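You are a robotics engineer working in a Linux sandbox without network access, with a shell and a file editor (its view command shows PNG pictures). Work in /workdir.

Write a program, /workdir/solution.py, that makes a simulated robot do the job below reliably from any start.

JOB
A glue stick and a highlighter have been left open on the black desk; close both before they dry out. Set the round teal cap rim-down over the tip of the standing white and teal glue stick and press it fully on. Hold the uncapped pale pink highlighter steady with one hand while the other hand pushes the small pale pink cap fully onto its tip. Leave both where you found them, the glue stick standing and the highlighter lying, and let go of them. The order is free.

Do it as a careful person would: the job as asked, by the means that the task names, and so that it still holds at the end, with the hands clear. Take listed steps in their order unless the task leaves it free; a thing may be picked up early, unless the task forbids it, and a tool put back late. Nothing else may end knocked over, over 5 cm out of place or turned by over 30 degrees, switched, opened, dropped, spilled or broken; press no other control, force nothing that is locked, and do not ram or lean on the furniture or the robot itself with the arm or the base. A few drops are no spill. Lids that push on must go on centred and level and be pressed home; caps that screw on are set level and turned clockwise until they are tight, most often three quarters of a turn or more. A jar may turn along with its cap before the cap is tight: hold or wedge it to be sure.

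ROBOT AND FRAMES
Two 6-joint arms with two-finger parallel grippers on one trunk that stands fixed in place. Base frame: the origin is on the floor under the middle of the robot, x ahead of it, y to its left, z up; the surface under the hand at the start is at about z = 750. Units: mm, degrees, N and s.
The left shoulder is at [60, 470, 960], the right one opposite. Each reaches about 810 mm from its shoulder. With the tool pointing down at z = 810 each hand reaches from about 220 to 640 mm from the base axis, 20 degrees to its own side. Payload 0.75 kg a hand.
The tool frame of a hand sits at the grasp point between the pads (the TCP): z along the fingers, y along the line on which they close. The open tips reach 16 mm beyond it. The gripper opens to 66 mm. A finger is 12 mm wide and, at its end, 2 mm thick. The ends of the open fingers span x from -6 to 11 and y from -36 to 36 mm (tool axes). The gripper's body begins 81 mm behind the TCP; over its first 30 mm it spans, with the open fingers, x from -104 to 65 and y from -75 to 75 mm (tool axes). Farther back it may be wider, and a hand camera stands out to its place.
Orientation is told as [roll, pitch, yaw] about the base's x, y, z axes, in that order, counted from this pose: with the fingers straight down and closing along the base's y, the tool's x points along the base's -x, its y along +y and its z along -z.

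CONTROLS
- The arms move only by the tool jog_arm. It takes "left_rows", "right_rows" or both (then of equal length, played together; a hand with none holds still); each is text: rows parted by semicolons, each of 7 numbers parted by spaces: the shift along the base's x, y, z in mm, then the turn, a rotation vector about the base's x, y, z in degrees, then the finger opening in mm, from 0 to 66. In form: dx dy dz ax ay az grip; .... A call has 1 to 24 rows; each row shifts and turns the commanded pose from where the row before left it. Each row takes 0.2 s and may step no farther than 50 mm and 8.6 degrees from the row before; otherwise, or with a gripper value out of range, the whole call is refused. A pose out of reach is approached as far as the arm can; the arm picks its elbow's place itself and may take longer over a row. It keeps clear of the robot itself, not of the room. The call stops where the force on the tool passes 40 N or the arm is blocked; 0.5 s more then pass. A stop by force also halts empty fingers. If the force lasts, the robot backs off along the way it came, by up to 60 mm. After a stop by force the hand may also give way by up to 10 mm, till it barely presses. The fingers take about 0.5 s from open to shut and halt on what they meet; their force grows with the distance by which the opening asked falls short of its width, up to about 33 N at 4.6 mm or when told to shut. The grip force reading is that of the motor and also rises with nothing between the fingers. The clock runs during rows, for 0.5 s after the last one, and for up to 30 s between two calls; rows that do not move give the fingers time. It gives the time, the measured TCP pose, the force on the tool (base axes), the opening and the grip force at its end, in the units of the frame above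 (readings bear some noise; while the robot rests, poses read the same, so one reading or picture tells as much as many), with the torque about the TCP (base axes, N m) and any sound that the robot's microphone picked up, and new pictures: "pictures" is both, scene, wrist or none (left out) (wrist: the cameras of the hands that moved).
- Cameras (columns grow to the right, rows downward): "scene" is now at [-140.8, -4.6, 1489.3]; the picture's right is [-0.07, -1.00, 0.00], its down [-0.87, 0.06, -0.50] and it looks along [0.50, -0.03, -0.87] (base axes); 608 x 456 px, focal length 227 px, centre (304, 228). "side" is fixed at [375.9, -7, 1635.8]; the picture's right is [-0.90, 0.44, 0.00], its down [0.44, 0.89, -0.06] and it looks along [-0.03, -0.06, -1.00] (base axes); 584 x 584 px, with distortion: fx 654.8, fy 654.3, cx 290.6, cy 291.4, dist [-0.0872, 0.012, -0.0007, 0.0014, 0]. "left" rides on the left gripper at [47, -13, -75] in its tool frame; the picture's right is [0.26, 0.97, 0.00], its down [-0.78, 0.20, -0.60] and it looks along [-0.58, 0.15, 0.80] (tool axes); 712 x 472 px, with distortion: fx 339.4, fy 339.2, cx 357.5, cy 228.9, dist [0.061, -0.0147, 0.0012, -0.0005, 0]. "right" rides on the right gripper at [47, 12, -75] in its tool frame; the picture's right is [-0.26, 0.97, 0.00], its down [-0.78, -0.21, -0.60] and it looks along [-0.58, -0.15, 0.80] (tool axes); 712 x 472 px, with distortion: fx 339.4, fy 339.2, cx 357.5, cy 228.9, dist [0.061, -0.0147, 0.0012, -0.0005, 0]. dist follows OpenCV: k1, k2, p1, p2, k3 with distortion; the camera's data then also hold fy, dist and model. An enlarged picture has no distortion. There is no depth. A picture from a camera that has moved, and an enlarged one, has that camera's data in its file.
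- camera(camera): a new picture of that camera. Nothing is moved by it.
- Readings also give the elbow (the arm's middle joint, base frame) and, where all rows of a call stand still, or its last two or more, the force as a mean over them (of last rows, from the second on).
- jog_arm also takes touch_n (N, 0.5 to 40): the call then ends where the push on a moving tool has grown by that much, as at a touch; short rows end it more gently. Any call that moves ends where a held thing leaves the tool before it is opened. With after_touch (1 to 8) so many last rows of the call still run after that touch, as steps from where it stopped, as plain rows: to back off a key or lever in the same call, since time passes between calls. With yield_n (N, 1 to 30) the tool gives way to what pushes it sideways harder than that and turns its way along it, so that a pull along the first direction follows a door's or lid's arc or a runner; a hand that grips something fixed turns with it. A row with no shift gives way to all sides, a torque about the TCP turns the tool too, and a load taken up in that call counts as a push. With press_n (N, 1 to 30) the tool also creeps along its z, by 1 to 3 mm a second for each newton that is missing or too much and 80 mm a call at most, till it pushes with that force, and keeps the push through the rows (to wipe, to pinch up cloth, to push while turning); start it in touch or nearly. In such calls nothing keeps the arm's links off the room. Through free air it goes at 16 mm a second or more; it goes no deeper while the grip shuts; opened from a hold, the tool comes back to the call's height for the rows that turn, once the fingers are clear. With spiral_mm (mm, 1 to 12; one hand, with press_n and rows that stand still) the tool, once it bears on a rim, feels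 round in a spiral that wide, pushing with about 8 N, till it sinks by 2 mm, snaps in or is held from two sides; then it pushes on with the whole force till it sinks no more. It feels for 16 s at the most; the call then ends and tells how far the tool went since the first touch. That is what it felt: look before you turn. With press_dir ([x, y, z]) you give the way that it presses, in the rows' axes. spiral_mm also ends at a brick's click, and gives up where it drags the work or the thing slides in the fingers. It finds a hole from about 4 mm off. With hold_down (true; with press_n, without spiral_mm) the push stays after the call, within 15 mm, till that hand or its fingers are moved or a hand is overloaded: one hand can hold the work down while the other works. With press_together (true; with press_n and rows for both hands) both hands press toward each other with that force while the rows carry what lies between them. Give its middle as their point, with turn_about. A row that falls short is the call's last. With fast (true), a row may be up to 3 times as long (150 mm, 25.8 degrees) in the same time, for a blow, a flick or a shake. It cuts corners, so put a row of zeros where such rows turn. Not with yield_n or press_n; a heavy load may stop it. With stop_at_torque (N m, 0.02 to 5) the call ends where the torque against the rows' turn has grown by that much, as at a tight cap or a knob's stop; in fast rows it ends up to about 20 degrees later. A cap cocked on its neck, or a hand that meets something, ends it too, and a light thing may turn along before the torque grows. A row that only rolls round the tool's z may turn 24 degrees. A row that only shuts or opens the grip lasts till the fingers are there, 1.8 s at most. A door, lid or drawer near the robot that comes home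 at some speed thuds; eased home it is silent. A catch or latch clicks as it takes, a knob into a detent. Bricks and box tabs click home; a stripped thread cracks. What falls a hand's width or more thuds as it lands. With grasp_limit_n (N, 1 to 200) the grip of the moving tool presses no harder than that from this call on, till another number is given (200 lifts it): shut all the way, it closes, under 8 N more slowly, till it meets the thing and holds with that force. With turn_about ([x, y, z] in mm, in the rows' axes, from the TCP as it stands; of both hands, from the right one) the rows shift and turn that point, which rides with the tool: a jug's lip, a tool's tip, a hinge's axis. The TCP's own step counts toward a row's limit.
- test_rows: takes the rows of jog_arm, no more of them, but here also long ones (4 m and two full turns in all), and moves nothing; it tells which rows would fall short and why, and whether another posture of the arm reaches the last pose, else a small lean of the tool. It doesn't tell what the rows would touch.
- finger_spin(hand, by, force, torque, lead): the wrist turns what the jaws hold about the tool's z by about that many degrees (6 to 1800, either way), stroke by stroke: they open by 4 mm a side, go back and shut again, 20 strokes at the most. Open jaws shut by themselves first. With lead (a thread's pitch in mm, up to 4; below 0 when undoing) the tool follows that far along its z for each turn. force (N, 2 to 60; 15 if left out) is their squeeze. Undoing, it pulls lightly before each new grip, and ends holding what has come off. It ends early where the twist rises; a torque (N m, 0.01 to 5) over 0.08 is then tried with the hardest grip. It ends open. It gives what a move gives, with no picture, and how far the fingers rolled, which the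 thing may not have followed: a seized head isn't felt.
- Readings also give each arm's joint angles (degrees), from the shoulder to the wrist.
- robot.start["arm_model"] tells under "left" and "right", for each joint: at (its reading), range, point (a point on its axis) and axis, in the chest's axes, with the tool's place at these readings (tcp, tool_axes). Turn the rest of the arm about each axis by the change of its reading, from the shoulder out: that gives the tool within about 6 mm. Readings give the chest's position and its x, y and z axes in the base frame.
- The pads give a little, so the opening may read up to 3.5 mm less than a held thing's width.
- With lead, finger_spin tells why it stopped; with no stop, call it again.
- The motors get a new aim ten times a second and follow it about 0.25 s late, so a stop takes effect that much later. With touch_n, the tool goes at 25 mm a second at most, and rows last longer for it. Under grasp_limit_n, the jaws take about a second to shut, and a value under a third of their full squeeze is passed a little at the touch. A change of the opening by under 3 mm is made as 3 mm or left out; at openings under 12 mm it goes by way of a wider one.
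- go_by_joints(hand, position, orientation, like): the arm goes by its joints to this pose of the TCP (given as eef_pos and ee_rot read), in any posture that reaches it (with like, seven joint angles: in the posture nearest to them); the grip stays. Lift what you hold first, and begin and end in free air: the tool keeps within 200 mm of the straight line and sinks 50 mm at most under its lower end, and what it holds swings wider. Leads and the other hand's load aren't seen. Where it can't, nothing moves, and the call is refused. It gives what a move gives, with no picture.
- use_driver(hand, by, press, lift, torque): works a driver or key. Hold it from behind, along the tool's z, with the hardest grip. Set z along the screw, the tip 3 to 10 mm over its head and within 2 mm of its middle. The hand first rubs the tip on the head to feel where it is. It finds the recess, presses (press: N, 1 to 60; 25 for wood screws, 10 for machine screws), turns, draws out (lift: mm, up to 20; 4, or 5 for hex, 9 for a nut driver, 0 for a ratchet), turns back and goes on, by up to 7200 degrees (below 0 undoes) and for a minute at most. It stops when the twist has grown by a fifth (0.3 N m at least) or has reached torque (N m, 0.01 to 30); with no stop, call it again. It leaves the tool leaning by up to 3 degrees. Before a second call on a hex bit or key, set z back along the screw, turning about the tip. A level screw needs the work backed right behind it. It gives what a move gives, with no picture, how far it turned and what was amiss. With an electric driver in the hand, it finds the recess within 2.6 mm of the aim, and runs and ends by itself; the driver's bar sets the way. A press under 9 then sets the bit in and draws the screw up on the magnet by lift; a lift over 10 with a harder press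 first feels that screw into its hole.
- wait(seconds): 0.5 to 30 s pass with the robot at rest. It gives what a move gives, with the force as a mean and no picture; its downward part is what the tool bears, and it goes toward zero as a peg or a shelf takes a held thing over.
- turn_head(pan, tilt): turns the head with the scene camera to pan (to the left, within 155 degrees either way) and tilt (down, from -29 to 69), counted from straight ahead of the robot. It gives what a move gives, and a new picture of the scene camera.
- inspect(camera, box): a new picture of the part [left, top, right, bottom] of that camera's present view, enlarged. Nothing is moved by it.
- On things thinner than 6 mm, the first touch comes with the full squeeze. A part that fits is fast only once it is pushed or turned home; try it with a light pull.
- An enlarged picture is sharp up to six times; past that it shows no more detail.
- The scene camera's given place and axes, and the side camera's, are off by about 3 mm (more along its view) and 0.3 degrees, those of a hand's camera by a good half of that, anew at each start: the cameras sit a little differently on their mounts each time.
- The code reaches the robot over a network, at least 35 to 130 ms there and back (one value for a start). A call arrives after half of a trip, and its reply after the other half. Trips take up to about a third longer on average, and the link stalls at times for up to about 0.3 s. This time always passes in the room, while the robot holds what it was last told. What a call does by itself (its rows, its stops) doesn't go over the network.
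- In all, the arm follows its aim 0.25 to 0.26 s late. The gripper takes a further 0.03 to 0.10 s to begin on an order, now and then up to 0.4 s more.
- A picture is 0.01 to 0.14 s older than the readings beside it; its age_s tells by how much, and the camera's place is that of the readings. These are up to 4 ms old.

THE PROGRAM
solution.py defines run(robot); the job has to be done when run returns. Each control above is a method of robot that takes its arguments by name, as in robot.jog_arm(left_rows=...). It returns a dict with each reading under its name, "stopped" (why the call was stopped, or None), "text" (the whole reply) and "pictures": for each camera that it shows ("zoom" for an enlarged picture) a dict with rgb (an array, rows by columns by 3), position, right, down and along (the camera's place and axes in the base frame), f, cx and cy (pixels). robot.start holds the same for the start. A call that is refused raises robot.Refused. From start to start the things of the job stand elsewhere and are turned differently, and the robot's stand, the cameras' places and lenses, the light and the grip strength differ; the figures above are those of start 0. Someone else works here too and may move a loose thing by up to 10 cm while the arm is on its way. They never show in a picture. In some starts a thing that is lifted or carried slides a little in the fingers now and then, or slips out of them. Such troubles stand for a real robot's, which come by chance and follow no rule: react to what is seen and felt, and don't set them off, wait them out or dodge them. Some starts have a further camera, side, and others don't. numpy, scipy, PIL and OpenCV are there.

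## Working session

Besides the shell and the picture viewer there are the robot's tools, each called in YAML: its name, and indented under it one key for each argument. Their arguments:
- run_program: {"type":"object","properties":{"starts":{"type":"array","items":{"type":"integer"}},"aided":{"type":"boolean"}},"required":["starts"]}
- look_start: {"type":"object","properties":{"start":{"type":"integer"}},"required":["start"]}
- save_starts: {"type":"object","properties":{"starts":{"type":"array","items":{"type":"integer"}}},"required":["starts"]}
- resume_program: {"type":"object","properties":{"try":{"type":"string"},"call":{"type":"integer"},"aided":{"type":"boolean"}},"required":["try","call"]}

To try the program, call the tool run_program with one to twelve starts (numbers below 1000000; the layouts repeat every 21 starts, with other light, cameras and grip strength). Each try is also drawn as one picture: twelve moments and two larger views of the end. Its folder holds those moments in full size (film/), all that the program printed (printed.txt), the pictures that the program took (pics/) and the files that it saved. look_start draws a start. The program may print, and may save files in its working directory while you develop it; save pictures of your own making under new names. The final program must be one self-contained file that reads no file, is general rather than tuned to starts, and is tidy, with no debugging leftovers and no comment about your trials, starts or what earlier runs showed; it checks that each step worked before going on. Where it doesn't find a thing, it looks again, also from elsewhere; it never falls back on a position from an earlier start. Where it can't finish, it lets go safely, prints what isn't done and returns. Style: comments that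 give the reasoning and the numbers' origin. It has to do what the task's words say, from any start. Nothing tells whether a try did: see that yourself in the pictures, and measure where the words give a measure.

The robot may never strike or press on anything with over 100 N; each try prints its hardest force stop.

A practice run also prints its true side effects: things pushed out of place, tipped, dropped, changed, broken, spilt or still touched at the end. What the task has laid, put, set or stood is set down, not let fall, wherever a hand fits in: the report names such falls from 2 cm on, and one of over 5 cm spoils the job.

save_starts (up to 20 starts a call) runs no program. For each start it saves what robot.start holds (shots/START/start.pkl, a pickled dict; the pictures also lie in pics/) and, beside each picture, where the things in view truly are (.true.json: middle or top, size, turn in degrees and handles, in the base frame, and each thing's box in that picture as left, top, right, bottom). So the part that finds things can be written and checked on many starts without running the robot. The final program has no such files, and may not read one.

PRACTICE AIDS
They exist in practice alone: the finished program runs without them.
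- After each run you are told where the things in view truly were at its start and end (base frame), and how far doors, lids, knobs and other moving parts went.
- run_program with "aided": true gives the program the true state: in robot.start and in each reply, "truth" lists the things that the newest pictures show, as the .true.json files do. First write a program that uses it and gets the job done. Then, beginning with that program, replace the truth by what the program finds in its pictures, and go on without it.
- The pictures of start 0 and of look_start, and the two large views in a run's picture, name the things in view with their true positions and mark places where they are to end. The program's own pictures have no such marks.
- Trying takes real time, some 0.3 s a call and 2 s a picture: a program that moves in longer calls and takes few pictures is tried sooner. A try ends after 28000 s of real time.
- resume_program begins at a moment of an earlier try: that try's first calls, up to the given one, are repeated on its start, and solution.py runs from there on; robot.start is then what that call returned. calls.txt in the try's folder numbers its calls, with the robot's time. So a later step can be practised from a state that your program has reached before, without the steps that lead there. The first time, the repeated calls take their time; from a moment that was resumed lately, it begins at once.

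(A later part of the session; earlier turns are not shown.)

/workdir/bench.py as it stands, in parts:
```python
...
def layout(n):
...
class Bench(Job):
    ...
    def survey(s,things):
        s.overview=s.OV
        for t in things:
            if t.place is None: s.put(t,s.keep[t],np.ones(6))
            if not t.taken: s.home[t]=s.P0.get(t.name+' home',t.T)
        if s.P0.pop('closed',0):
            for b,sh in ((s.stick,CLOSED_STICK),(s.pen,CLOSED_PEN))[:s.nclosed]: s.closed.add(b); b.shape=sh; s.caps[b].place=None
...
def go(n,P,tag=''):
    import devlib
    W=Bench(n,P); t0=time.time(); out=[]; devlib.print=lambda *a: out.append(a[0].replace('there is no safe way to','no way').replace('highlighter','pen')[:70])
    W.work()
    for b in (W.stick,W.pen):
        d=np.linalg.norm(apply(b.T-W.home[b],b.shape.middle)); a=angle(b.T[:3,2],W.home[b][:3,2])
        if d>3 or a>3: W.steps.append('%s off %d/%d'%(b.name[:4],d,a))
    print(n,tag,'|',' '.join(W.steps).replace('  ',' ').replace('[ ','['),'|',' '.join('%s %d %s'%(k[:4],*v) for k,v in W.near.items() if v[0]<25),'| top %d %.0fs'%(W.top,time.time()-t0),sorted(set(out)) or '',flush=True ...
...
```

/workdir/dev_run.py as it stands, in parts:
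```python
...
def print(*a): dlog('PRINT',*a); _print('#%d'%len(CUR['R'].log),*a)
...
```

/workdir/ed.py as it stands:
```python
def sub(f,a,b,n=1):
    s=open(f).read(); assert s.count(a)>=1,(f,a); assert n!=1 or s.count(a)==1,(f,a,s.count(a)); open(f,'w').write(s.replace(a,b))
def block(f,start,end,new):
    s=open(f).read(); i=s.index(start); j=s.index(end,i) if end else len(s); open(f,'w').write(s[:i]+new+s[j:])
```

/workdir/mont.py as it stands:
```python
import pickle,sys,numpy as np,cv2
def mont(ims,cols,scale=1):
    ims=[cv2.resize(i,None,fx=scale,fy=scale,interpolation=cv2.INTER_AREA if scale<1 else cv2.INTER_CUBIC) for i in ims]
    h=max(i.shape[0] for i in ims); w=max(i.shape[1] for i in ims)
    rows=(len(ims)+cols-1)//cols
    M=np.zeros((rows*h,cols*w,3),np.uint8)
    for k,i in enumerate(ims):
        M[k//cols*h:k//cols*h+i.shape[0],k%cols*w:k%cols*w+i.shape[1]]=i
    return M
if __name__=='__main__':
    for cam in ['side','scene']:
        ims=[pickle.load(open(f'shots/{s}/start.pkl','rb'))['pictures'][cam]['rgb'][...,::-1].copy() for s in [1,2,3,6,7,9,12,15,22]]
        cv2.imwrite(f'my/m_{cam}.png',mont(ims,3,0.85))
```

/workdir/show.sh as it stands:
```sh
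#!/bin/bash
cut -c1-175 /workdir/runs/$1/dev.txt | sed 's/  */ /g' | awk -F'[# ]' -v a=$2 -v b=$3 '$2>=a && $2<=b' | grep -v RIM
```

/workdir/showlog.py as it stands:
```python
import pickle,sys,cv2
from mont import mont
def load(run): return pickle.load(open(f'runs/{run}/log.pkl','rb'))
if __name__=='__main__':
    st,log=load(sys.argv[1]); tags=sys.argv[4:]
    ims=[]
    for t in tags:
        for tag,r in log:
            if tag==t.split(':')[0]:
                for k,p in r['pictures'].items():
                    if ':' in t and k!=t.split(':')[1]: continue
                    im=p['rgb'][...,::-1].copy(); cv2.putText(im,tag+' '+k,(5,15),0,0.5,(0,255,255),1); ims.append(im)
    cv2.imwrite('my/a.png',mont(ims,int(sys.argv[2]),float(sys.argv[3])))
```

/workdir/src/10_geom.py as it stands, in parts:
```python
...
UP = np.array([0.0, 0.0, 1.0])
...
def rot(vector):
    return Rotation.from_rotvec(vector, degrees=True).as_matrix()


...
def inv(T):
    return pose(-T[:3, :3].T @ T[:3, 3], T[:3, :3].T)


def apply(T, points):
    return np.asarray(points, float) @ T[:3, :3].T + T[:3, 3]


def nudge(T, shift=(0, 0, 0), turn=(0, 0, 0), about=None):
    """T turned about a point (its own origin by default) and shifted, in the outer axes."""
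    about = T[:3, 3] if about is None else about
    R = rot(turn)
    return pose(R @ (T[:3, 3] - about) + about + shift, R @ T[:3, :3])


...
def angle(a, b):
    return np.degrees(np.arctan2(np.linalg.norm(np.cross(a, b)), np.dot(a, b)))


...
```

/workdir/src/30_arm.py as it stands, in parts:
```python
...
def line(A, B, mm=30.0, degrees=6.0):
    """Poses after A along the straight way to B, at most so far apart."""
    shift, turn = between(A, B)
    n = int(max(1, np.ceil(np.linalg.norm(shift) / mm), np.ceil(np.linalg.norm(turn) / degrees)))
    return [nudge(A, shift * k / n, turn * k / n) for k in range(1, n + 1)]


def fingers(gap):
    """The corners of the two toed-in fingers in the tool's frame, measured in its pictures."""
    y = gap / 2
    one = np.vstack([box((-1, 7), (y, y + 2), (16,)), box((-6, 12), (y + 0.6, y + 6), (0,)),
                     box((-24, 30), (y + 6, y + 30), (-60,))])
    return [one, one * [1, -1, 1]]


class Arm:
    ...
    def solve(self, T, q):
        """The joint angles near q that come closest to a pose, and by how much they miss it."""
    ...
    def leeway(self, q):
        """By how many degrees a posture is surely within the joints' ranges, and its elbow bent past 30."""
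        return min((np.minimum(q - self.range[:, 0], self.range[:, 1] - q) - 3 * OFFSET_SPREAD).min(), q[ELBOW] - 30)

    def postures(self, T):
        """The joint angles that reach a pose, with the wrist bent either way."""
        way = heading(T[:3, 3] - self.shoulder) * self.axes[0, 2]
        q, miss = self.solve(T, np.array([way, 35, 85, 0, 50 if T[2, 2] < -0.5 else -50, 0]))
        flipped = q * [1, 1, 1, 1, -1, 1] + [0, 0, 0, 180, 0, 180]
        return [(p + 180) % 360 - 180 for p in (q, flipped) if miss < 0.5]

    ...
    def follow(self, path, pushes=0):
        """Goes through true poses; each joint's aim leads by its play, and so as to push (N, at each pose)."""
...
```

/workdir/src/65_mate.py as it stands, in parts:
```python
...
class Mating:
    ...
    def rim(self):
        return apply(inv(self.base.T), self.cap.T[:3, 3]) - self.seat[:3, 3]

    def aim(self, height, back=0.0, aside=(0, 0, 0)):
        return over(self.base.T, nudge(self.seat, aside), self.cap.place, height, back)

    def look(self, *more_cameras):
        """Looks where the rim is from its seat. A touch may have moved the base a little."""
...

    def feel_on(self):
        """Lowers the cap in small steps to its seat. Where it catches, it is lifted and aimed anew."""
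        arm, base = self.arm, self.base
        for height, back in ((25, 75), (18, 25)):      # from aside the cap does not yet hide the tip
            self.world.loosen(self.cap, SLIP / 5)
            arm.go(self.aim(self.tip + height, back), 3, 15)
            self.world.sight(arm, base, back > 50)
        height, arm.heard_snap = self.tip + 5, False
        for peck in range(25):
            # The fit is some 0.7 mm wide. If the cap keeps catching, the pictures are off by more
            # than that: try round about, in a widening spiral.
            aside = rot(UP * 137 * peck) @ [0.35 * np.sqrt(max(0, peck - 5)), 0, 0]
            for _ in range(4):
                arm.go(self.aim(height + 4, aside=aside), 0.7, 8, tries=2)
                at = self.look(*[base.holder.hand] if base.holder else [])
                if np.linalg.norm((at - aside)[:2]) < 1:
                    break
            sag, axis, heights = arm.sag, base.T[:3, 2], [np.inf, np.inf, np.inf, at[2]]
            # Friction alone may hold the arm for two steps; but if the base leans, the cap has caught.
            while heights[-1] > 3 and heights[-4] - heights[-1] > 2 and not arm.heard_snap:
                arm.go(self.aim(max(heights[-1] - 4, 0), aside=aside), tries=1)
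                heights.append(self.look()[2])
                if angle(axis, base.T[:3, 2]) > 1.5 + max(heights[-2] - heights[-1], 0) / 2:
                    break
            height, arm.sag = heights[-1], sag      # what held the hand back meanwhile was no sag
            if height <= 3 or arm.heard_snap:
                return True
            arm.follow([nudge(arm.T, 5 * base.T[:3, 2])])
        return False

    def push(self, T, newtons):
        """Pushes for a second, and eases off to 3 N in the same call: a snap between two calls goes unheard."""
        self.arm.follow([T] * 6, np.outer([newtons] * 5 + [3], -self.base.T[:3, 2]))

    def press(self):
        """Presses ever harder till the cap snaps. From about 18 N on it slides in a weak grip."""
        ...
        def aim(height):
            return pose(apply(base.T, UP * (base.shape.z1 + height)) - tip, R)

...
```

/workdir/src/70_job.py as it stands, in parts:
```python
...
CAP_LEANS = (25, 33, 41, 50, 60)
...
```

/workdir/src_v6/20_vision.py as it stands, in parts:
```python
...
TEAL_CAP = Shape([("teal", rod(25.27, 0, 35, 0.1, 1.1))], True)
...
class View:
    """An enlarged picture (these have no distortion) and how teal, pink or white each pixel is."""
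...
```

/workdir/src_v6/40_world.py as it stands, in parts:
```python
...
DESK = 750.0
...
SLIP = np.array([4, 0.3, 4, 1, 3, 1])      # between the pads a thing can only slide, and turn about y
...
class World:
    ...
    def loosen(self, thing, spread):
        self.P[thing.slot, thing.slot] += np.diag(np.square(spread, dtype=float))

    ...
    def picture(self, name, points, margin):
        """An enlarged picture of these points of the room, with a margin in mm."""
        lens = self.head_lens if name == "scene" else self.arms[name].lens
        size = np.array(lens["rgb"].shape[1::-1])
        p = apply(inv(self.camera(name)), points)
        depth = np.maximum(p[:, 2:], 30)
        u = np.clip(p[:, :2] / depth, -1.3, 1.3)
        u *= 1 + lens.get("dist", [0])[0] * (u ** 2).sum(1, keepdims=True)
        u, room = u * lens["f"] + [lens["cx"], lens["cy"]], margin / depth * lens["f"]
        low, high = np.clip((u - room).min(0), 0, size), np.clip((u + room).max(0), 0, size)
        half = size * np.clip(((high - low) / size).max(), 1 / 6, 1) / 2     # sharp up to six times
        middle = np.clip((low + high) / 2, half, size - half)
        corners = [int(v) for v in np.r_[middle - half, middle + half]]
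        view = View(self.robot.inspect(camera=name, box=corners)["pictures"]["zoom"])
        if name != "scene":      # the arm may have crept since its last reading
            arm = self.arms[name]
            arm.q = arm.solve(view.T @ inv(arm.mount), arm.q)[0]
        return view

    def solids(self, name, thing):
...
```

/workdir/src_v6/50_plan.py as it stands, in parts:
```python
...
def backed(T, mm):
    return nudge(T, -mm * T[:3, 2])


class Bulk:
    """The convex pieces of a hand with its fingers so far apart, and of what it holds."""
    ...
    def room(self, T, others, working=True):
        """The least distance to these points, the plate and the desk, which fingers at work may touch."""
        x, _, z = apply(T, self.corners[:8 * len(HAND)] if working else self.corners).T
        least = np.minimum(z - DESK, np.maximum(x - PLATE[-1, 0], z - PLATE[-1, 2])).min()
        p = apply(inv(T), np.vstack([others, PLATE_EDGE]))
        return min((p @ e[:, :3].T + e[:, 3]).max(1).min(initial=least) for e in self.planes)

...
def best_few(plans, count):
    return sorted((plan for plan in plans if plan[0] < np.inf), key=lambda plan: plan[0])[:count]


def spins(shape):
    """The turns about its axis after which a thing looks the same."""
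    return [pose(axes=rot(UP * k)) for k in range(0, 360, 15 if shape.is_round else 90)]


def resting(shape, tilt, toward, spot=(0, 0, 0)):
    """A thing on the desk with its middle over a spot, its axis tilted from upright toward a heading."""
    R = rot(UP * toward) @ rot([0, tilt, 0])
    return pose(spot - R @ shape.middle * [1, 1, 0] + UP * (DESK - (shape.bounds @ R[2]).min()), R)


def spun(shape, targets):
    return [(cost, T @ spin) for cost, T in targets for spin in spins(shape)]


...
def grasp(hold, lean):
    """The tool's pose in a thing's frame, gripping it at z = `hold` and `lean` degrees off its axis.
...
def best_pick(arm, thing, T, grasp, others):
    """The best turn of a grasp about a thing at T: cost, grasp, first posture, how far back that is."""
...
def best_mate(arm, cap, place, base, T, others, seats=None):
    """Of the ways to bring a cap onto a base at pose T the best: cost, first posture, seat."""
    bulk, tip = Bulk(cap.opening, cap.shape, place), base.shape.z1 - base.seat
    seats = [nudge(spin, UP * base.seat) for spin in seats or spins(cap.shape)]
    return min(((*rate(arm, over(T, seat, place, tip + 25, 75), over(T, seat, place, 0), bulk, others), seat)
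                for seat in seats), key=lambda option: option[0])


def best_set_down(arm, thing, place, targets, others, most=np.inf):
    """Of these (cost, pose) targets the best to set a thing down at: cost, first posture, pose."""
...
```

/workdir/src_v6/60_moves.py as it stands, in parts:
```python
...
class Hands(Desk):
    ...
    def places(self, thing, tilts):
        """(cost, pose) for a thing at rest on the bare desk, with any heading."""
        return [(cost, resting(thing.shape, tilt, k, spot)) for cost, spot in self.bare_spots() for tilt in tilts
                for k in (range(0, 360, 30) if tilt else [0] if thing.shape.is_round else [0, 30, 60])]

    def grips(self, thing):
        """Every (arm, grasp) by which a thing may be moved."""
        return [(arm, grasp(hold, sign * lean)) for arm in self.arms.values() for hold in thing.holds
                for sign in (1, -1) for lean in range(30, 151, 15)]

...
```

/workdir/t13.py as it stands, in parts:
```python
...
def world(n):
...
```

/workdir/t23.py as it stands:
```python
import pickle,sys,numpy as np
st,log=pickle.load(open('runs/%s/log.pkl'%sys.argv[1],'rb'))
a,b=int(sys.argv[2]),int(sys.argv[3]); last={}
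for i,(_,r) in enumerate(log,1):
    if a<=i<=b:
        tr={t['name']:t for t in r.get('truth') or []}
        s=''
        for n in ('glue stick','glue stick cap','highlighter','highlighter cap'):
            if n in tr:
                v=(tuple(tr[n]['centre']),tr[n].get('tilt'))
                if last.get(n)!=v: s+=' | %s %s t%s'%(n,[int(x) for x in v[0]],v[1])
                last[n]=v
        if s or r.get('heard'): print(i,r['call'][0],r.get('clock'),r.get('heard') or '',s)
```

```bash
cd /workdir && ./show.sh 034_start61 262 420 | grep -v " go \[" | cut -c1-150 | head -120; cat bench.py; cat benchall.sh
```

```text
#264 > let_go left
#265 l grip 45.269999999999996 gap 45.6 0.0
#266 > travel left
#270 l swung [ 305.7 326.1 1015. ] q [ 28.8 -20.8 121.5 4.8 68.8 -2.2] off [ 1.3 0.4 -1.4 -4.3 0.5 2.2] t 218.9
#270 > survey
#273 s glue stick ok 0.92 n100 [ 0.5 -1.2 1.3] [ 0. -3.3 -4.1] doubt [ 8.4 10. ] err [-1.8 -5.3 0.6] tilt 90
#274 AT highlighter 0.96 [-1.4 3.2 -4.5]
#274 AT highlighter 0.75 [-1.4 -3.8 14.1]
#275 s highlighter ok 0.96 n100 [ 0.9 3.5 -4.4] [-0.7 0.2 0.5] doubt [10.3 10. ] err [-1. -4.6 0. ] tilt 90
#276 s teal cap NO 0.28 n100 [-5.1 5.2 -3.7] [-0. -0.7 -1. ] doubt [4.3 0.2]
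#277 s teal cap NO 0.30 n100 [ 1.9 -1.6 1.1] [-0. -1.2 -1.1] doubt [4.3 0.2]
#278 s teal cap ok 0.96 n100 [-1.4 0.8 -0.5] [ 0. 0.2 -0.2] doubt [ 5.3 10. ]
#279 s pink cap ok 0.90 n100 [-3.4 1.9 -2. ] [-0.4 -7.5 -9.8] doubt [ 4.3 10. ] err [-1.1 -5. -0.2] tilt 0
#280 l teal cap NO 0.00 n100 [0. 0. 0.] [0. 0. 0.] doubt [42.3 4.6]
#281 r teal cap NO 0.00 n100 [0. 0. 0.] [0. 0. 0.] doubt [49.3 5.4]
#281 ends teal cap [-0. 1. -0.]
#281 > bring_home glue stick
#281 > move left glue stick
#281 > pick left glue stick
#282 l grip 45.15 gap 45.6 0.1
#282 > travel left
#284 l swung [490.5 126.5 861.9] q [30.5 40.1 70.4 25.7 64.4 54.2] off [ 1.2 0.5 -1.5 -4.3 0.5 2.3] t 265.4
#284 > watch
#285 s glue stick ok 0.93 n100 [-0.1 0. 0.2] [-0. -0. -0.] doubt [1.5 0.6] err [-0.9 -5.6 0.6] tilt 90
#286 s highlighter ok 0.96 n100 [-0.1 -0. -1.4] [-0.7 -0.1 0.2] doubt [1.5 0.4] err [-0.7 -5. 0. ] tilt 90
#287 s teal cap ok 0.96 n100 [-0. 0.1 0.1] [ 0. 0.3 -0.2] doubt [1.5 1.1] err [-0.6 -5.2 0.6] tilt 90
#288 s pink cap ok 0.90 n100 [-0.1 0. -0.6] [-0.3 -1. -1.5] doubt [1.5 4.3] err [-1.1 -4.9 -0.1] tilt 0
#290 l glue stick ok 0.95 n100 [-4.6 7.3 4.5] [-1.2 -0.4 -1.4] doubt [30.5 5.5] err [-0.9 -5.6 0.6] tilt 90
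#292 l glue stick ok 0.90 n100 [ 0.3 -1.5 0.3] [-0.3 0.3 0.1] doubt [2.6 0.8] err [-0.9 -5.6 0.6] tilt 90
#294 l glue stick ok 0.91 n100 [-0.1 0.1 -0.1] [-0.1 0.5 0.2] doubt [1.9 0.5] err [-0.9 -5.6 0.6] tilt 90
#298 l glue stick ok 0.90 n100 [ 0.2 -0.5 0. ] [ 0.1 -0.9 -0.3] doubt [1.9 0.4] err [-0.9 -5.6 0.6] tilt 90
#299 l grip 0 gap 23.5 30.0
#300 l glue stick ok 0.91 n100 [-1.6 0. -0.3] [ 1.2 -4.2 -1.2] doubt [2.5 2. ] err [-1.3 -5.1 0.7] tilt 90
#300 > bring left
#300 > travel left
#306 l swung [532. 123.2 843.7] q [ 38. 41.3 71.5 -8.5 48.9 -102.8] off [ 1.3 0.5 -1.3 -3.2 1.1 0.9] t 285.4
#306 > watch
#307 s highlighter ok 0.96 n100 [-0.1 -0. -1.2] [-0.7 -0.1 0.3] doubt [1.4 0.3] err [-0.8 -4.9 0. ] tilt 90
#308 s teal cap ok 0.96 n100 [-0. 0.1 0.2] [ 0. 0.3 -0.1] doubt [1.5 0.8] err [-0.6 -5.1 0.6] tilt 90
#309 s pink cap ok 0.91 n100 [-0.1 0. -0.6] [-0.3 -0.5 -0.7] doubt [1.4 3.2] err [-1.1 -4.8 -0.1] tilt 0
#310 l glue stick ok 0.90 n100 [-0. 0. 0.] [ 0.2 -1.1 -0.5] doubt [1. 0.8] err [-0.9 -6.2 2.9] tilt 89
#310 > lower left
#321 > let_go left
#322 l grip 45.15 gap 44.9 0.0
#323 > travel left
#327 l swung [ 306.2 325.2 1014.8] q [ 29.1 -20.7 121.3 3.3 68.3 -1.2] off [ 1.3 0.5 -1.3 -3.2 1.1 0.8] t 303.9
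#327 > survey
#330 s glue stick ok 0.88 n100 [-0.3 -0.6 0.4] [ 0.2 -0.1 0.1] doubt [ 8.3 10. ] err [-0.5 -5.7 0.6] tilt 90
#331 AT highlighter 0.96 [-0.9 2.2 0.4]
#331 AT highlighter 0.82 [-0.9 -2.9 21.4]
#332 s highlighter ok 0.96 n100 [-1.9 0.5 -1.5] [-0.7 0.2 0.6] doubt [10.2 10. ] err [-0.8 -5.1 0. ] tilt 90
#333 s teal cap NO 0.32 n100 [-4.5 -7.1 5.3] [0. 2.4 2.6] doubt [4.2 0.2]
#334 s teal cap NO 0.28 n100 [ 2.6 -4.2 3.1] [-0. 0.4 1. ] doubt [4.2 0.2]
#335 s teal cap ok 0.96 n100 [-1.3 -2.8 2.1] [ 0.1 9.1 11.5] doubt [ 5.2 10. ]
#336 s pink cap ok 0.90 n100 [ 0. -0.4 -0.2] [-0.3 -7.5 -9.7] doubt [ 4.2 10. ] err [-1.5 -5.1 -0.1] tilt 0
#337 l teal cap NO 0.00 n100 [0. 0. 0.] [0. 0. 0.] doubt [51.6 5.8]
#338 r teal cap NO 0.00 n100 [0. 0. 0.] [0. 0. 0.] doubt [49.3 5.5]
#338 ends teal cap [-0. 1. -0.]
#338 > bring_home glue stick
#338 > move left glue stick
#338 > pick left glue stick
#339 l grip 45.15 gap 45.4 0.0
#339 > travel left
#342 l swung [489.4 96.8 847.9] q [ 49.5 47.6 61.4 -28.1 69.5 -88.9] off [ 1.4 0.5 -1.3 -3.3 1.1 0.9] t 326.0
#342 > watch
#343 s glue stick ok 0.78 n100 [0.1 0.1 0.1] [-0. 0. 0.] doubt [1.5 0.4] err [-0.9 -6. 0.6] tilt 90
#344 s highlighter ok 0.96 n100 [-0.1 0. -1. ] [-0.8 -0. 0.2] doubt [1.3 0.4] err [-1.1 -5.1 0. ] tilt 90
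#345 s teal cap NO 0.00 n100 [ 0. 0.3 -0.1] [-0. -0.1 -0.1] doubt [1.5 1.6] err [-1. -5.4 0.7] tilt 90
#347 s pink cap ok 0.91 n100 [-0. -0. -0.5] [-0.3 -1.1 -1.6] doubt [1.3 4.3] err [-1.5 -5. -0.1] tilt 0
#349 l glue stick ok 0.94 n100 [ 1.1 1. -2.7] [ 1.1 0.1 -0.2] doubt [39.9 6.6] err [-0.8 -6. 0.6] tilt 90
#351 l glue stick ok 0.91 n100 [-0.4 -0.6 0.1] [-0.1 1.4 0. ] doubt [2.3 0.7] err [-0.8 -6. 0.6] tilt 90
#356 l glue stick ok 0.91 n100 [ 0. -0.5 -0.3] [ 0.6 -1.4 -0.2] doubt [2. 0.5] err [-0.8 -6. 0.6] tilt 90
#359 l glue stick ok 0.88 n100 [-0.2 -0. 0.2] [-0.2 0.2 0. ] doubt [1.8 0.4] err [-0.8 -6. 0.6] tilt 90
#362 l glue stick ok 0.91 n100 [-0.1 0. -0.2] [ 0.4 -1.4 -0.1] doubt [1. 0.3] err [-0.8 -6. 0.6] tilt 90
#363 l grip 0 gap 22.8 30.0
#364 l glue stick ok 0.91 n100 [-1.1 0. -0.4] [ 0.3 -0.8 -0.4] doubt [2.5 2. ] err [-0.8 -6.1 0.8] tilt 90
#364 > bring left
#364 > travel left
#368 l swung [446.4 59.2 855.8] q [ 46.6 29.6 112.1 8.8 -21.4 -5.6] off [ 0.9 0.6 -1.5 -2.1 1. -0.5] t 346.6
#368 > watch
#369 s highlighter ok 0.96 n100 [-0. -0. -0.9] [-0.7 -0. 0.2] doubt [1.3 0.3] err [-1.1 -5.1 0. ] tilt 90
#370 s teal cap ok 0.95 n100 [-0. 0.1 -0. ] [0. 0.1 0.2] doubt [1.5 1.6] err [-0.9 -5.4 0.7] tilt 90
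#371 s pink cap ok 0.91 n100 [-0. -0. -0.5] [-0.2 -0.5 -0.8] doubt [1.2 3.2] err [-1.5 -5. -0.1] tilt 0
#372 l glue stick ok 0.86 n100 [ 0. -0.1 0.1] [ 0.7 -1. -0.1] doubt [1. 0.7] err [ 2.9 -6.8 4.2] tilt 1
#372 > lower left
#381 > let_go left
#382 l grip 45.15 gap 44.9 0.1
#383 > travel left
#387 l swung [ 302.7 327.2 1003.3] q [ 29. -20.5 123.4 2.9 67.2 0.3] off [ 0.9 0.6 -1.5 -2.1 1. -0.5] t 364.3
#387 > survey
#390 s glue stick ok 0.90 n100 [-0.4 1.4 -1.1] [0.5 0.4 0.5] doubt [4.2 0.2] err [-0.8 -5.6 -0. ] tilt 0
#391 AT highlighter 0.96 [-0.8 2.2 0.2]
#391 AT highlighter 0.82 [-0.8 -3. 21.6]
#392 s highlighter ok 0.96 n100 [-1.7 0.6 -1.4] [-0.7 0.3 0.6] doubt [10.2 10. ] err [-1. -5.2 0. ] tilt 90
#393 s teal cap NO 0.28 n100 [-4.2 5. -3.7] [0. 0.1 0. ] doubt [4.2 0.2]
#394 s teal cap NO 0.28 n100 [ 2.8 -4.1 3.1] [-0. 1.2 2. ] doubt [4.2 0.2]
#395 s teal cap ok 0.96 n100 [-0.4 0.9 -0.5] [ 0. -0.1 -0.3] doubt [ 5.2 10. ]
#396 s pink cap ok 0.91 n100 [ 0.1 -2.9 1.7] [-0.2 1.3 1.5] doubt [ 4.2 10. ] err [-1.6 -5.1 -0.1] tilt 0
#397 l teal cap NO 0.00 n100 [0. 0. 0.] [0. 0. 0.] doubt [48.4 5.5]
#398 r teal cap NO 0.00 n100 [0. 0. 0.] [0. 0. 0.] doubt [49.4 5.5]
#398 ends teal cap [-0. 1. -0.]
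#398 > close_glue
#398 PRINT Beginning anew: there is no safe way to take the teal cap.
#398 > recover
#398 > survey
#401 s glue stick ok 0.88 n100 [-0.2 -1. 0.9] [ 0.5 -2.7 -3.5] doubt [4.2 0.2] err [-0.9 -5.8 -0. ] tilt 0
#402 AT highlighter 0.96 [-0.7 2.2 0. ]
#402 AT highlighter 0.82 [-0.7 -3.1 21.8]
#403 s highlighter ok 0.96 n100 [-1.6 0.8 -1.5] [-0.7 0.3 0.6] doubt [10.2 10. ] err [-1.2 -5.2 0. ] tilt 90
#404 s teal cap NO 0.28 n100 [-4. 5.3 -3.9] [0. 0.4 0.3] doubt [4.1 0.2]
#405 s teal cap NO 0.28 n100 [ 3. -4. 3.] [-0. 1. 1.7] doubt [4.1 0.2]
#406 s teal cap ok 0.97 n100 [-0.9 -2.6 2. ] [ 0.1 9.1 11.5] doubt [ 5.1 10. ]
#407 s pink cap ok 0.91 n100 [ 0.2 -0.2 -0.3] [-0.3 -7.6 -9.7] doubt [ 4.1 10. ] err [-1.8 -5.2 -0.1] tilt 0
#408 l teal cap NO 0.00 n100 [0. 0. 0.] [0. 0. 0.] doubt [48.6 5.6]
#409 r teal cap NO 0.00 n100 [0. 0. 0.] [0. 0. 0.] doubt [49.4 5.5]
#409 ends teal cap [-0. 1. -0.]
#409 > close_glue
#409 PRINT Beginning anew: there is no safe way to take the teal cap.
#409 > recover
#409 > survey
# kinematic bench for the planner: perfect sight, perfect arms; reports clearances
from devlib import *
import json,os
TRIES=3
import devlib; devlib.TRIES=4
TN={'glue stick':'glue stick','teal cap':'glue stick cap','highlighter':'highlighter','pink cap':'highlighter cap'}
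def layout(n):
    tr={}
    for m in (n,n+21):
        for f in glob.glob('shots/%d/pics/*.true.json'%m):
            j=json.load(open(f))
            for t in (j if isinstance(j,list) else j['things']): tr.setdefault(t['name'],t)
    P={k:true_pose(tr[v]) for k,v in TN.items() if v in tr}
    c=apply(P['highlighter'],PEN.middle)*[1,1,0]+[0,0,750]
    P.setdefault('teal cap',pose(c+[159,158,0])); P.setdefault('pink cap',pose(c+[53,10,0],rot([0,0,45])))
    return P
OVS=pickle.load(open('my/ov.pkl','rb'))
EDGE=110
class Bench(Job):
    def __init__(s,n,P):
        class Fake: start=pickle.load(open('shots/%d/start.pkl'%n,'rb'))
        Job.__init__(s,Fake); s.P0=P; s.nclosed=P.get('closed',0); s.steps=[]; s.near={}; s.OV=View(OVS[n]); s.overview=s.OV; s.phase=''; s.top=0; s.keep={}
        for t in s.things: s.keep[t]=P[t.name]
        for a in s.arms.values(): s.patch(a)
    def note(s,a):
        b=Bulk(a.gap,a.load.shape,a.load.place) if a.load else Bulk(a.gap)
        for t in s.things:
            if t.place is None or t is a.load or t.holder or t is s.target: continue
            pts=apply(inv(a.T),skin(t.shape,t.T)); d=min((pts@e[:,:3].T+e[:,3]).max(1).min() for e in b.planes)
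            if d<s.near.get(t.name,(99,))[0]: s.near[t.name]=(round(d),s.phase)
        o,=[x for x in s.arms.values() if x is not a]
        if s.phase not in('cap_on','let_go'):
            pts=apply(inv(a.T),Bulk(o.gap).skin(o.T)); d=min((pts@e[:,:3].T+e[:,3]).max(1).min() for e in b.planes)
            if d<s.near.get('hand',(99,))[0]: s.near['hand']=(round(d),s.phase)
        if a.load: s.top=max(s.top,apply(a.load.T,a.load.shape.bounds)[:,2].min()-DESK)
    target=None
    def patch(s,a):
        def follow(path,push=0):
            for T in path:
                if a.load: T=nudge(T,UP*max(0,DESK-apply(T@a.load.place,skin(a.load.shape,np.eye(4)))[:,2].min()))
                a.q,miss=a.solve(T,a.q); s.note(a)
                if miss>3: s.steps.append('MISS%d'%miss)
            if np.any(push): a.heard_snap=True
        def swing_to(q):
            w=list(a.way(a.q,q,2+int(abs(q-a.q).max()/35)))
            for u,v in zip(w,w[1:]):
                if (v<a.range[:,0]).any() or (v>a.range[:,1]).any(): s.steps.append('RANGE')
                for p in np.linspace(u,v,8): a.q=p; s.note(a)
        def grip(o): a.opening=o; a.gap=o if o else 2*s.target.shape.radius-1.3
        a.follow,a.swing_to,a.grip=follow,swing_to,grip
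    def look(s,name,things,*a,**k): return things
    def watch(s): pass
    def survey(s,things):
        s.overview=s.OV
        for t in things:
            if t.place is None: s.put(t,s.keep[t],np.ones(6))
            if not t.taken: s.home[t]=s.P0.get(t.name+' home',t.T)
        if s.P0.pop('closed',0):
            for b,sh in ((s.stick,CLOSED_STICK),(s.pen,CLOSED_PEN))[:s.nclosed]: s.closed.add(b); b.shape=sh; s.caps[b].place=None
    def pick(s,arm,thing,G,q,far):
        s.steps.append('%s:%s@%d%s'%(arm.hand[0],thing.name[:4],round(angle(G[:3,2],-UP)),'/%d'%G[2,3] if G[2,3]<-40 else '')); s.phase='pick'; s.target=thing; Job.pick(s,arm,thing,G,q,far); s.phase=''
    def travel(s,arm,q):
        p,t=s.phase,s.target; s.phase='travel'; s.target=None; Job.travel(s,arm,q); s.phase,s.target=p,t
    def cap_on(s,arm,base,*a):
        s.phase='cap_on'; s.target=base; Job.cap_on(s,arm,base,*a); s.steps.append('on%s e%d'%(np.round(base.T[:2,3]).astype(int),arm.q[2])); s.phase=''
    def let_go(s,arm):
        if s.phase!='cap_on': s.target=arm.load
        else: s.keep['c']=arm.load; arm.load.shape=Shape([('teal',rod(1,0,12))],True)
        t=arm.load; s.phase='let_go'; Job.let_go(s,arm); s.phase=''
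        if 100<angle(t.T[:3,2],UP)<140: t.place=resting(t.shape,90,heading(t.T[:3,2]),apply(t.T,t.shape.middle)*[1,1,0]); s.steps.append('tip')
    def lower(s,arm,T): s.phase='lower'; s.target=None; Job.lower(s,arm,T); s.phase=''
    def stand_by(s,arm): Job.stand_by(s,arm); s.steps.append('wait%s'%np.round(arm.T[:3,3]).astype(int))
def go(n,P,tag=''):
    import devlib
    W=Bench(n,P); t0=time.time(); out=[]; devlib.print=lambda *a: out.append(a[0].replace('there is no safe way to','no way').replace('highlighter','pen')[:70])
    W.work()
    for b in (W.stick,W.pen):
        d=np.linalg.norm(apply(b.T-W.home[b],b.shape.middle)); a=angle(b.T[:3,2],W.home[b][:3,2])
        if d>3 or a>3: W.steps.append('%s off %d/%d'%(b.name[:4],d,a))
    print(n,tag,'|',' '.join(W.steps).replace('  ',' ').replace('[ ','['),'|',' '.join('%s %d %s'%(k[:4],*v) for k,v in W.near.items() if v[0]<25),'| top %d %.0fs'%(W.top,time.time()-t0),sorted(set(out)) or '',flush=True)
if __name__=='__main__':
    for n in [int(v) for v in sys.argv[2:]]:
        rng=np.random.default_rng([int(os.environ.get('SEED',0)),n])
        P={k:nudge(T,rng.normal(0,1,3)*[1,1,0]) for k,T in layout(n).items()}; tag=''
        M=sys.argv[1]; SHP={k:SH[v] for k,v in TN.items()}
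        if M!='-':
            name={'t':'teal cap','p':'pink cap','h':'highlighter','H':'highlighter','s':'glue stick'}[M[0]]; sh=SHP[name]
            if M[1]!='m': P[name+' home']=P[name]
            P['closed']={'h':1,'p':1,'H':2,'s':1}.get(M[0],0) if M[1]!='m' else 0
            if M[0]=='H': sh=CLOSED_PEN
            others=np.vstack([skin(SHP[k],P[k]) for k in TN if k!=name])
            c=apply(P['highlighter'],PEN.middle)*[1,1,0]
            while 1:
                h=rng.uniform(0,360); mid=apply(P[name],sh.middle)*[1,1,0]
                if M[1]=='m': T=nudge(P[name],rot(UP*h)@[rng.uniform(40,100),0,0])
                else: T=resting(sh,90 if M[1]=='l' else 180,h,mid+np.clip(rng.normal(0,40,3),-80,80)*[1,1,0])
                side=(apply(T,sh.middle)-c)@unit([-1,1,0])
                if (M[0]!='h' or np.linalg.norm(skin(sh,T)-P['pink cap'][:3,3],axis=1).min()>28) and np.linalg.norm(skin(sh,T)[::7,None]-others,axis=2).min()>(25 if M[1]=='m' else 3) and -90<side<EDGE: break
            P[name]=T; tag='%s h%d'%(np.round(apply(T,sh.middle)[:2]).astype(int),h)
        go(n,P,tag)
#!/bin/bash
# usage: benchall.sh MODE [layouts]
cd /workdir; M=$1; shift; L=${@:-$(seq 0 20)}; A=(); B=(); i=0
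for n in $L; do if (( i++ % 2 )); then A+=($n); else B+=($n); fi; done
OMP_NUM_THREADS=1 timeout 560 python3 bench.py $M ${A[@]} > b1.txt 2>&1 &
OMP_NUM_THREADS=1 timeout 560 python3 bench.py $M ${B[@]} > b2.txt 2>&1; wait; sort -n b1.txt b2.txt | sed -E "s/ (teal|pink) [0-9]+ let_go//g; s/ wait\[[0-9 -]*\]//g; s/Beginning anew: //g" | cut -c1-${W:-250}
```

```bash
cd /workdir && python3 t23.py 034_start61 255 400 | tail -12; cat devlib.py | head -40; cat > t44.py <<'E'
from bench import *
n=19
P=layout(n); print({k:np.round(v[:3,3]) for k,v in P.items()})
E
python3 t44.py
```

```text
366 go_by_joints 343.6   | glue stick [513, 106, 828] t69
367 go_by_joints 345.1   | glue stick [480, 87, 834] t37
368 go_by_joints 346.6   | glue stick [447, 62, 841] t1
369 inspect None   | glue stick [447, 62, 842] t1
373 jog_arm 348.9   | glue stick [444, 62, 809] t0
374 jog_arm 349.8   | glue stick [443, 62, 804] t0
375 jog_arm 350.6   | glue stick [445, 63, 805] t0
376 jog_arm 351.4   | glue stick [446, 62, 800] t0
377 jog_arm 352.3   | glue stick [445, 63, 795] t0
378 jog_arm 353.1   | glue stick [444, 61, 792] t0
379 jog_arm 353.9   | glue stick [446, 61, 791] t1
380 jog_arm 354.9   | glue stick [447, 60, 791] t0
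import glob,pickle,sys,time
for _f in sorted(glob.glob('/workdir/src/*.py')): exec(compile(open(_f).read(),_f,'exec'))
from showlog import load
from mont import mont
np.set_printoptions(precision=2,suppress=True,linewidth=170)
SH={'glue stick':STICK,'glue stick cap':TEAL_CAP,'highlighter':PEN,'highlighter cap':PINK_CAP}
def true_pose(t):
    c=np.array(t['centre'])
    if t['name']=='highlighter':
        R=rot([0,0,t['yaw']+90])@rot([0,90,0]); return pose(c+R[:,2]*53.5,R)
    return pose([c[0],c[1],750],rot([0,0,t['yaw']]))
def draw(view,shape,C,solids=(),im=None,col=(0,255,255)):
    im=np.ascontiguousarray(view.rgb[...,::-1]).astype(np.uint8) if im is None else im
    try:
        l=Outline(view,shape,C,solids,5)
        at,iv,ok=find_edges(view,l,C,3)
    except Exception: return im
    for u,a,o in zip(view.pixels(apply(C,l.points)),at,ok):
        cv2.circle(im,tuple(int(v) for v in u*16),12,(0,255,0) if o and np.linalg.norm(u-a)<1.2 else (0,0,255),-1,cv2.LINE_AA,4)
    return im
def plot(series,w=620,h=150,title=''):
    im=np.full((h,w,3),255,np.uint8); lo=min(np.nanmin(s) for s in series); hi=max(np.nanmax(s) for s in series)+1e-9
    cols=[(200,80,0),(0,100,255),(0,160,0),(160,0,160)]
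    for s,c in zip(series,cols):
        pts=np.c_[45+np.arange(len(s))*(w-50)/max(1,len(s)-1),h-8-(np.array(s)-lo)/(hi-lo)*(h-16)]
        cv2.polylines(im,[(pts*16).astype(np.int32)],False,c,1,cv2.LINE_AA,4)
        for p in pts: cv2.circle(im,tuple(int(v*16) for v in p),24,c,-1,cv2.LINE_AA,4)
    cv2.putText(im,'%.2f'%hi,(0,12),0,.4,(0,0,0)); cv2.putText(im,'%.2f'%lo,(0,h-4),0,.4,(0,0,0)); cv2.putText(im,title,(0,h//2),0,.4,(0,0,0))
    return im
{'glue stick': array([445.,  59., 750.]), 'teal cap': array([523.,  42., 750.]), 'highlighter': array([402., -78., 756.]), 'pink cap': array([ 417., -106.,  750.])}
```

```bash
cd /workdir && cat > t44.py <<'E'
from bench import *
import devlib
n=19
P=layout(n); P['teal cap home']=P['teal cap']
P['teal cap']=resting(TEAL_CAP,90,90,np.array([526,19,0.]))
W=Bench(n,P); W.survey(W.things)
cap,stick=W.teal_cap,W.stick
others=W.others(cap)
for arm,G in W.grips(cap):
    c,G2,q,far=best_pick(arm,cap,cap.T,G,others)
    if c<np.inf:
        T=cap.T@G2
        t0=time.time()
        tg=spun(cap.shape,best_few(W.places(cap,[0]),100))
        print(arm.hand,'lean',round(angle(G[:3,2],-UP)),'z',T[:3,2],'x',T[:3,0],'cost %.1f'%c,q,far,'stand',best_set_down(arm,cap,inv(G2),tg,others)[0],'%.1fs'%(time.time()-t0))
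for lean in CAP_LEANS:
    for arm in W.arms.values():
        G=grasp(22,lean); print(lean,arm.hand,best_pick(arm,cap,cap.T,G,others)[0],best_mate(arm,cap,inv(G),stick,stick.T,W.others(cap,stick))[0])
go(n,P)
E
OMP_NUM_THREADS=1 python3 t44.py
```

```text
25 left inf 0.469613935039068
25 right inf 3.3852623495336465
33 left inf 0.6385450916564148
33 right inf 0.7077243385920446
41 left inf 1.3899891105461097
41 right inf 0.8954538709389518
50 left inf 1.7289051525166452
50 right inf 1.9241334262237566
60 left inf 0.49223196235888794
60 right inf 2.3943169564373936
19  | l:pink@41 wait[609 126 820] r:high@98 on[435 -50] e80 | high 16 pick pink 15 let_go | top 195 260s ['Beginning anew: no way take the teal cap.', 'Not done: the glue stick is not closed.']
```

```bash
cd /workdir && cat > t45.py <<'E'
from bench import *
import devlib
n=19
P=layout(n); P['teal cap home']=P['teal cap']
P['teal cap']=resting(TEAL_CAP,90,90,np.array([526,19,0.]))
W=Bench(n,P); W.survey(W.things)
cap,stick=W.teal_cap,W.stick
others=W.others(cap); bulk=Bulk(cap.opening)
print(W.arms['left'].range)
for arm,G0 in W.grips(cap):
  for spin in spins(cap.shape):
    G=spin@G0; T=cap.T
    steep = -(T @ G)[2, 2]
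    short = DESK + 2 - apply(T @ G, np.vstack(fingers(cap.opening)))[:, 2].min()
    if steep > 0.55 and short < 8 * steep:
        G = backed(G, max(short, 0) / steep)
        ps=arm.postures(T@G)
        if ps: print(arm.hand[0],'z',(T@G)[:3,2],'x',(T@G)[:3,0],'room %.0f'%bulk.room(T@G,others),[(np.round(q).astype(int).tolist(),round(arm.leeway(q))) for q in ps[:1]], round(arm.leeway(ps[1])))
E
OMP_NUM_THREADS=1 python3 t45.py
```

```text
[[-175.  175.]
 [-104.   70.]
 [   2.  178.]
 [-175.  175.]
 [-105.  126.]
 [-175.  175.]]
l z [-0.   -0.71 -0.71] x [-0.   -0.71  0.71] room -1 [([33, 61, 58, 54, 47, 89], 4)] 4
l z [-0.   -0.5  -0.87] x [-0.   -0.87  0.5 ] room -1 [([36, 63, 46, 29, 55, 112], 2)] 2
l z [ 0.25 -0.26 -0.93] x [-0.07 -0.97  0.25] room -7 [([43, 58, 52, 1, 48, 130], 7)] -16
l z [ 0.26 -0.   -0.97] x [-0. -1. -0.] room -3 [([47, 75, 18, -11, 77, 139], -12)] -12
l z [-0.   -0.71 -0.71] x [ 0.    0.71 -0.71] room -1 [([33, 61, 57, 53, 48, -90], 4)] 4
l z [-0.   -0.5  -0.87] x [ 0.    0.87 -0.5 ] room -1 [([37, 64, 44, 29, 56, -66], 1)] 1
l z [ 0.25 -0.26 -0.93] x [ 0.07  0.97 -0.25] room -7 [([44, 59, 50, 1, 49, -49], 6)] -16
r z [ 0.25  0.26 -0.93] x [ 0.07 -0.97 -0.25] room 16 [([47, 75, 19, 0, 65, -45], -11)] -17
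r z [ 0.    0.71 -0.71] x [-0.   -0.71 -0.71] room 17 [([37, 69, 41, 47, 50, -78], -3)] -3
r z [ 0.25  0.26 -0.93] x [-0.07  0.97  0.25] room 16 [([47, 71, 27, 0, 61, 135], -6)] -17
r z [ 0.    0.71 -0.71] x [0.   0.71 0.71] room 1 [([37, 69, 43, 48, 49, 100], -3)] -3
```

```bash
cd /workdir && cp -r src src_v7 && cat > e1.py <<'E'
from ed import *
sub('src/40_world.py','''        view = View(self.robot.inspect(camera=name, box=corners)["pictures"]["zoom"])
        if name != "scene":      # the arm may have crept since its last reading
            arm = self.arms[name]
            arm.q = arm.solve(view.T @ inv(arm.mount), arm.q)[0]
        return view
''','''        return View(self.robot.inspect(camera=name, box=corners)["pictures"]["zoom"])
''')
sub('src/65_mate.py','''    def feel_on(self):''','''    def descend(self, aside):
        """Lowers the cap 4 mm at a time for as long as it goes freely."""
        arm, base = self.arm, self.base
        sag, axis, heights = arm.sag, base.T[:3, 2], [np.inf, np.inf, np.inf, self.rim[2]]
        # Friction alone may hold the arm for two steps; but if the base leans, the cap has caught.
        while heights[-1] > 3 and heights[-4] - heights[-1] > 2 and not arm.heard_snap:
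            arm.go(self.aim(max(heights[-1] - 4, 0), aside=aside), tries=1)
            heights.append(self.look()[2])
            if angle(axis, base.T[:3, 2]) > 1.5 + max(heights[-2] - heights[-1], 0) / 2 or self.cocked(axis):
                break
        arm.sag = sag      # what held the hand back meanwhile was no sag

    def cocked(self, axis):
        """Whether the base or the cap has been levered off this axis. A stick topples at 17 degrees."""
        return angle(axis, self.base.T[:3, 2]) > 4 or angle(axis, self.cap.T[:3, 2]) > 7

    def feel_on(self):''')
block('src/65_mate.py','''        height, arm.heard_snap = self.tip + 5, False
''','''    def push(self''','''        height, arm.heard_snap = self.tip + 5, False
        for peck in range(25):
            # The fit is some 0.7 mm wide. If the cap keeps catching, the pictures are off by more
            # than that: try round about, in a widening spiral.
            aside = rot(UP * 137 * peck) @ [0.35 * np.sqrt(max(0, peck - 5)), 0, 0]
            for _ in range(4):
                arm.go(self.aim(height + 4, aside=aside), 0.7, 8, tries=2)
                at = self.look(*[base.holder.hand] if base.holder else [])
                if height > self.tip:      # nothing touches the base yet
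                    axis = base.T[:3, 2]
                if np.linalg.norm((at - aside)[:2]) < 1 or self.cocked(axis):
                    break
            if not self.cocked(axis):
                self.descend(aside)
            height = self.rim[2]
            if height <= 3 or arm.heard_snap:
                return True
            if self.cocked(axis):      # to follow the base now would push it over: draw the cap right off
                arm.follow(line(arm.T, nudge(arm.T, max(5, self.tip + 14 - height) * axis), 6))
                self.world.loosen(base, [2, 2, 1, 4, 4, 1])
                self.world.loosen(self.cap, SLIP / 2)
                self.look()
                height = self.tip + 5
            else:
                arm.follow([nudge(arm.T, 5 * base.T[:3, 2])])
        return False

''')
E
cat ed.py; python3 e1.py; sed -n 1,100p src/65_mate.py
```

```text
def sub(f,a,b,n=1):
    s=open(f).read(); assert s.count(a)>=1,(f,a); assert n!=1 or s.count(a)==1,(f,a,s.count(a)); open(f,'w').write(s.replace(a,b))
def block(f,start,end,new):
    s=open(f).read(); i=s.index(start); j=s.index(end,i) if end else len(s); open(f,'w').write(s[:i]+new+s[j:])


# ---------------------------------------------------------------- putting a cap on

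class Mating:
    """A hand that has a cap near its base. Heights are those of the cap's rim over its seat."""

    def __init__(self, world, arm, base, seat):
        self.world, self.arm, self.cap, self.base, self.seat = world, arm, arm.load, base, seat
        self.tip = base.shape.z1 - base.seat

    @property
    def rim(self):
        return apply(inv(self.base.T), self.cap.T[:3, 3]) - self.seat[:3, 3]

    def aim(self, height, back=0.0, aside=(0, 0, 0)):
        return over(self.base.T, nudge(self.seat, aside), self.cap.place, height, back)

    def look(self, *more_cameras):
        """Looks where the rim is from its seat. A touch may have moved the base a little."""
        cap, base = self.cap, self.base
        top = apply(base.T @ self.seat, box((-9, 9), (-9, 9), (-25, self.tip)))
        near = np.vstack([apply(cap.T, cap.shape.bounds), top])
        self.world.loosen(base, [0.2, 0.2, 0.1, 0.15, 0.15, 0.1])
        if base not in self.world.look(self.arm.hand, [cap, base], near):
            self.world.sight(self.arm, base)
        for camera in more_cameras:
            self.world.look(camera, [cap, base], near)
        return self.rim

    def descend(self, aside):
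        """Lowers the cap 4 mm at a time for as long as it goes freely."""
        arm, base = self.arm, self.base
        sag, axis, heights = arm.sag, base.T[:3, 2], [np.inf, np.inf, np.inf, self.rim[2]]
        # Friction alone may hold the arm for two steps; but if the base leans, the cap has caught.
        while heights[-1] > 3 and heights[-4] - heights[-1] > 2 and not arm.heard_snap:
            arm.go(self.aim(max(heights[-1] - 4, 0), aside=aside), tries=1)
            heights.append(self.look()[2])
            if angle(axis, base.T[:3, 2]) > 1.5 + max(heights[-2] - heights[-1], 0) / 2 or self.cocked(axis):
                break
        arm.sag = sag      # what held the hand back meanwhile was no sag

    def cocked(self, axis):
        """Whether the base or the cap has been levered off this axis. A stick topples at 17 degrees."""
        return angle(axis, self.base.T[:3, 2]) > 4 or angle(axis, self.cap.T[:3, 2]) > 7

    def feel_on(self):
        """Lowers the cap in small steps to its seat. Where it catches, it is lifted and aimed anew."""
        arm, base = self.arm, self.base
        for height, back in ((25, 75), (18, 25)):      # from aside the cap does not yet hide the tip
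            self.world.loosen(self.cap, SLIP / 5)
            arm.go(self.aim(self.tip + height, back), 3, 15)
            self.world.sight(arm, base, back > 50)
        height, arm.heard_snap = self.tip + 5, False
        for peck in range(25):
            # The fit is some 0.7 mm wide. If the cap keeps catching, the pictures are off by more
            # than that: try round about, in a widening spiral.
            aside = rot(UP * 137 * peck) @ [0.35 * np.sqrt(max(0, peck - 5)), 0, 0]
            for _ in range(4):
                arm.go(self.aim(height + 4, aside=aside), 0.7, 8, tries=2)
                at = self.look(*[base.holder.hand] if base.holder else [])
                if height > self.tip:      # nothing touches the base yet
                    axis = base.T[:3, 2]
                if np.linalg.norm((at - aside)[:2]) < 1 or self.cocked(axis):
                    break
            if not self.cocked(axis):
                self.descend(aside)
            height = self.rim[2]
            if height <= 3 or arm.heard_snap:
                return True
            if self.cocked(axis):      # to follow the base now would push it over: draw the cap right off
                arm.follow(line(arm.T, nudge(arm.T, max(5, self.tip + 14 - height) * axis), 6))
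                self.world.loosen(base, [2, 2, 1, 4, 4, 1])
                self.world.loosen(self.cap, SLIP / 2)
                self.look()
                height = self.tip + 5
            else:
                arm.follow([nudge(arm.T, 5 * base.T[:3, 2])])
        return False

    def push(self, T, newtons):
        """Pushes for a second, and eases off to 3 N in the same call: a snap between two calls goes unheard."""
        self.arm.follow([T] * 6, np.outer([newtons] * 5 + [3], -self.base.T[:3, 2]))

    def press(self):
        """Presses ever harder till the cap snaps. From about 18 N on it slides in a weak grip."""
        for newtons in (5, 9, 13, 17, 21):
            if not self.arm.heard_snap:
                if self.look()[2] < -6:
                    raise Trouble(f"the {self.cap.name} is beside its seat")
                self.push(self.aim(0), newtons)
        self.arm.follow([nudge(self.arm.T, -3 * UP)])      # no strain sideways, and the base stays on the desk

    def press_top(self):
        """With the cap let go, presses on its top with shut fingertips, aiming anew for each press."""
        arm, base, R = self.arm, self.base, self.arm.T[:3, :3]
        tip = min(fingers(0)[0] * [1, 0, 1] @ R.T, key=lambda corner: corner[2])

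        def aim(height):
            return pose(apply(base.T, UP * (base.shape.z1 + height)) - tip, R)
```

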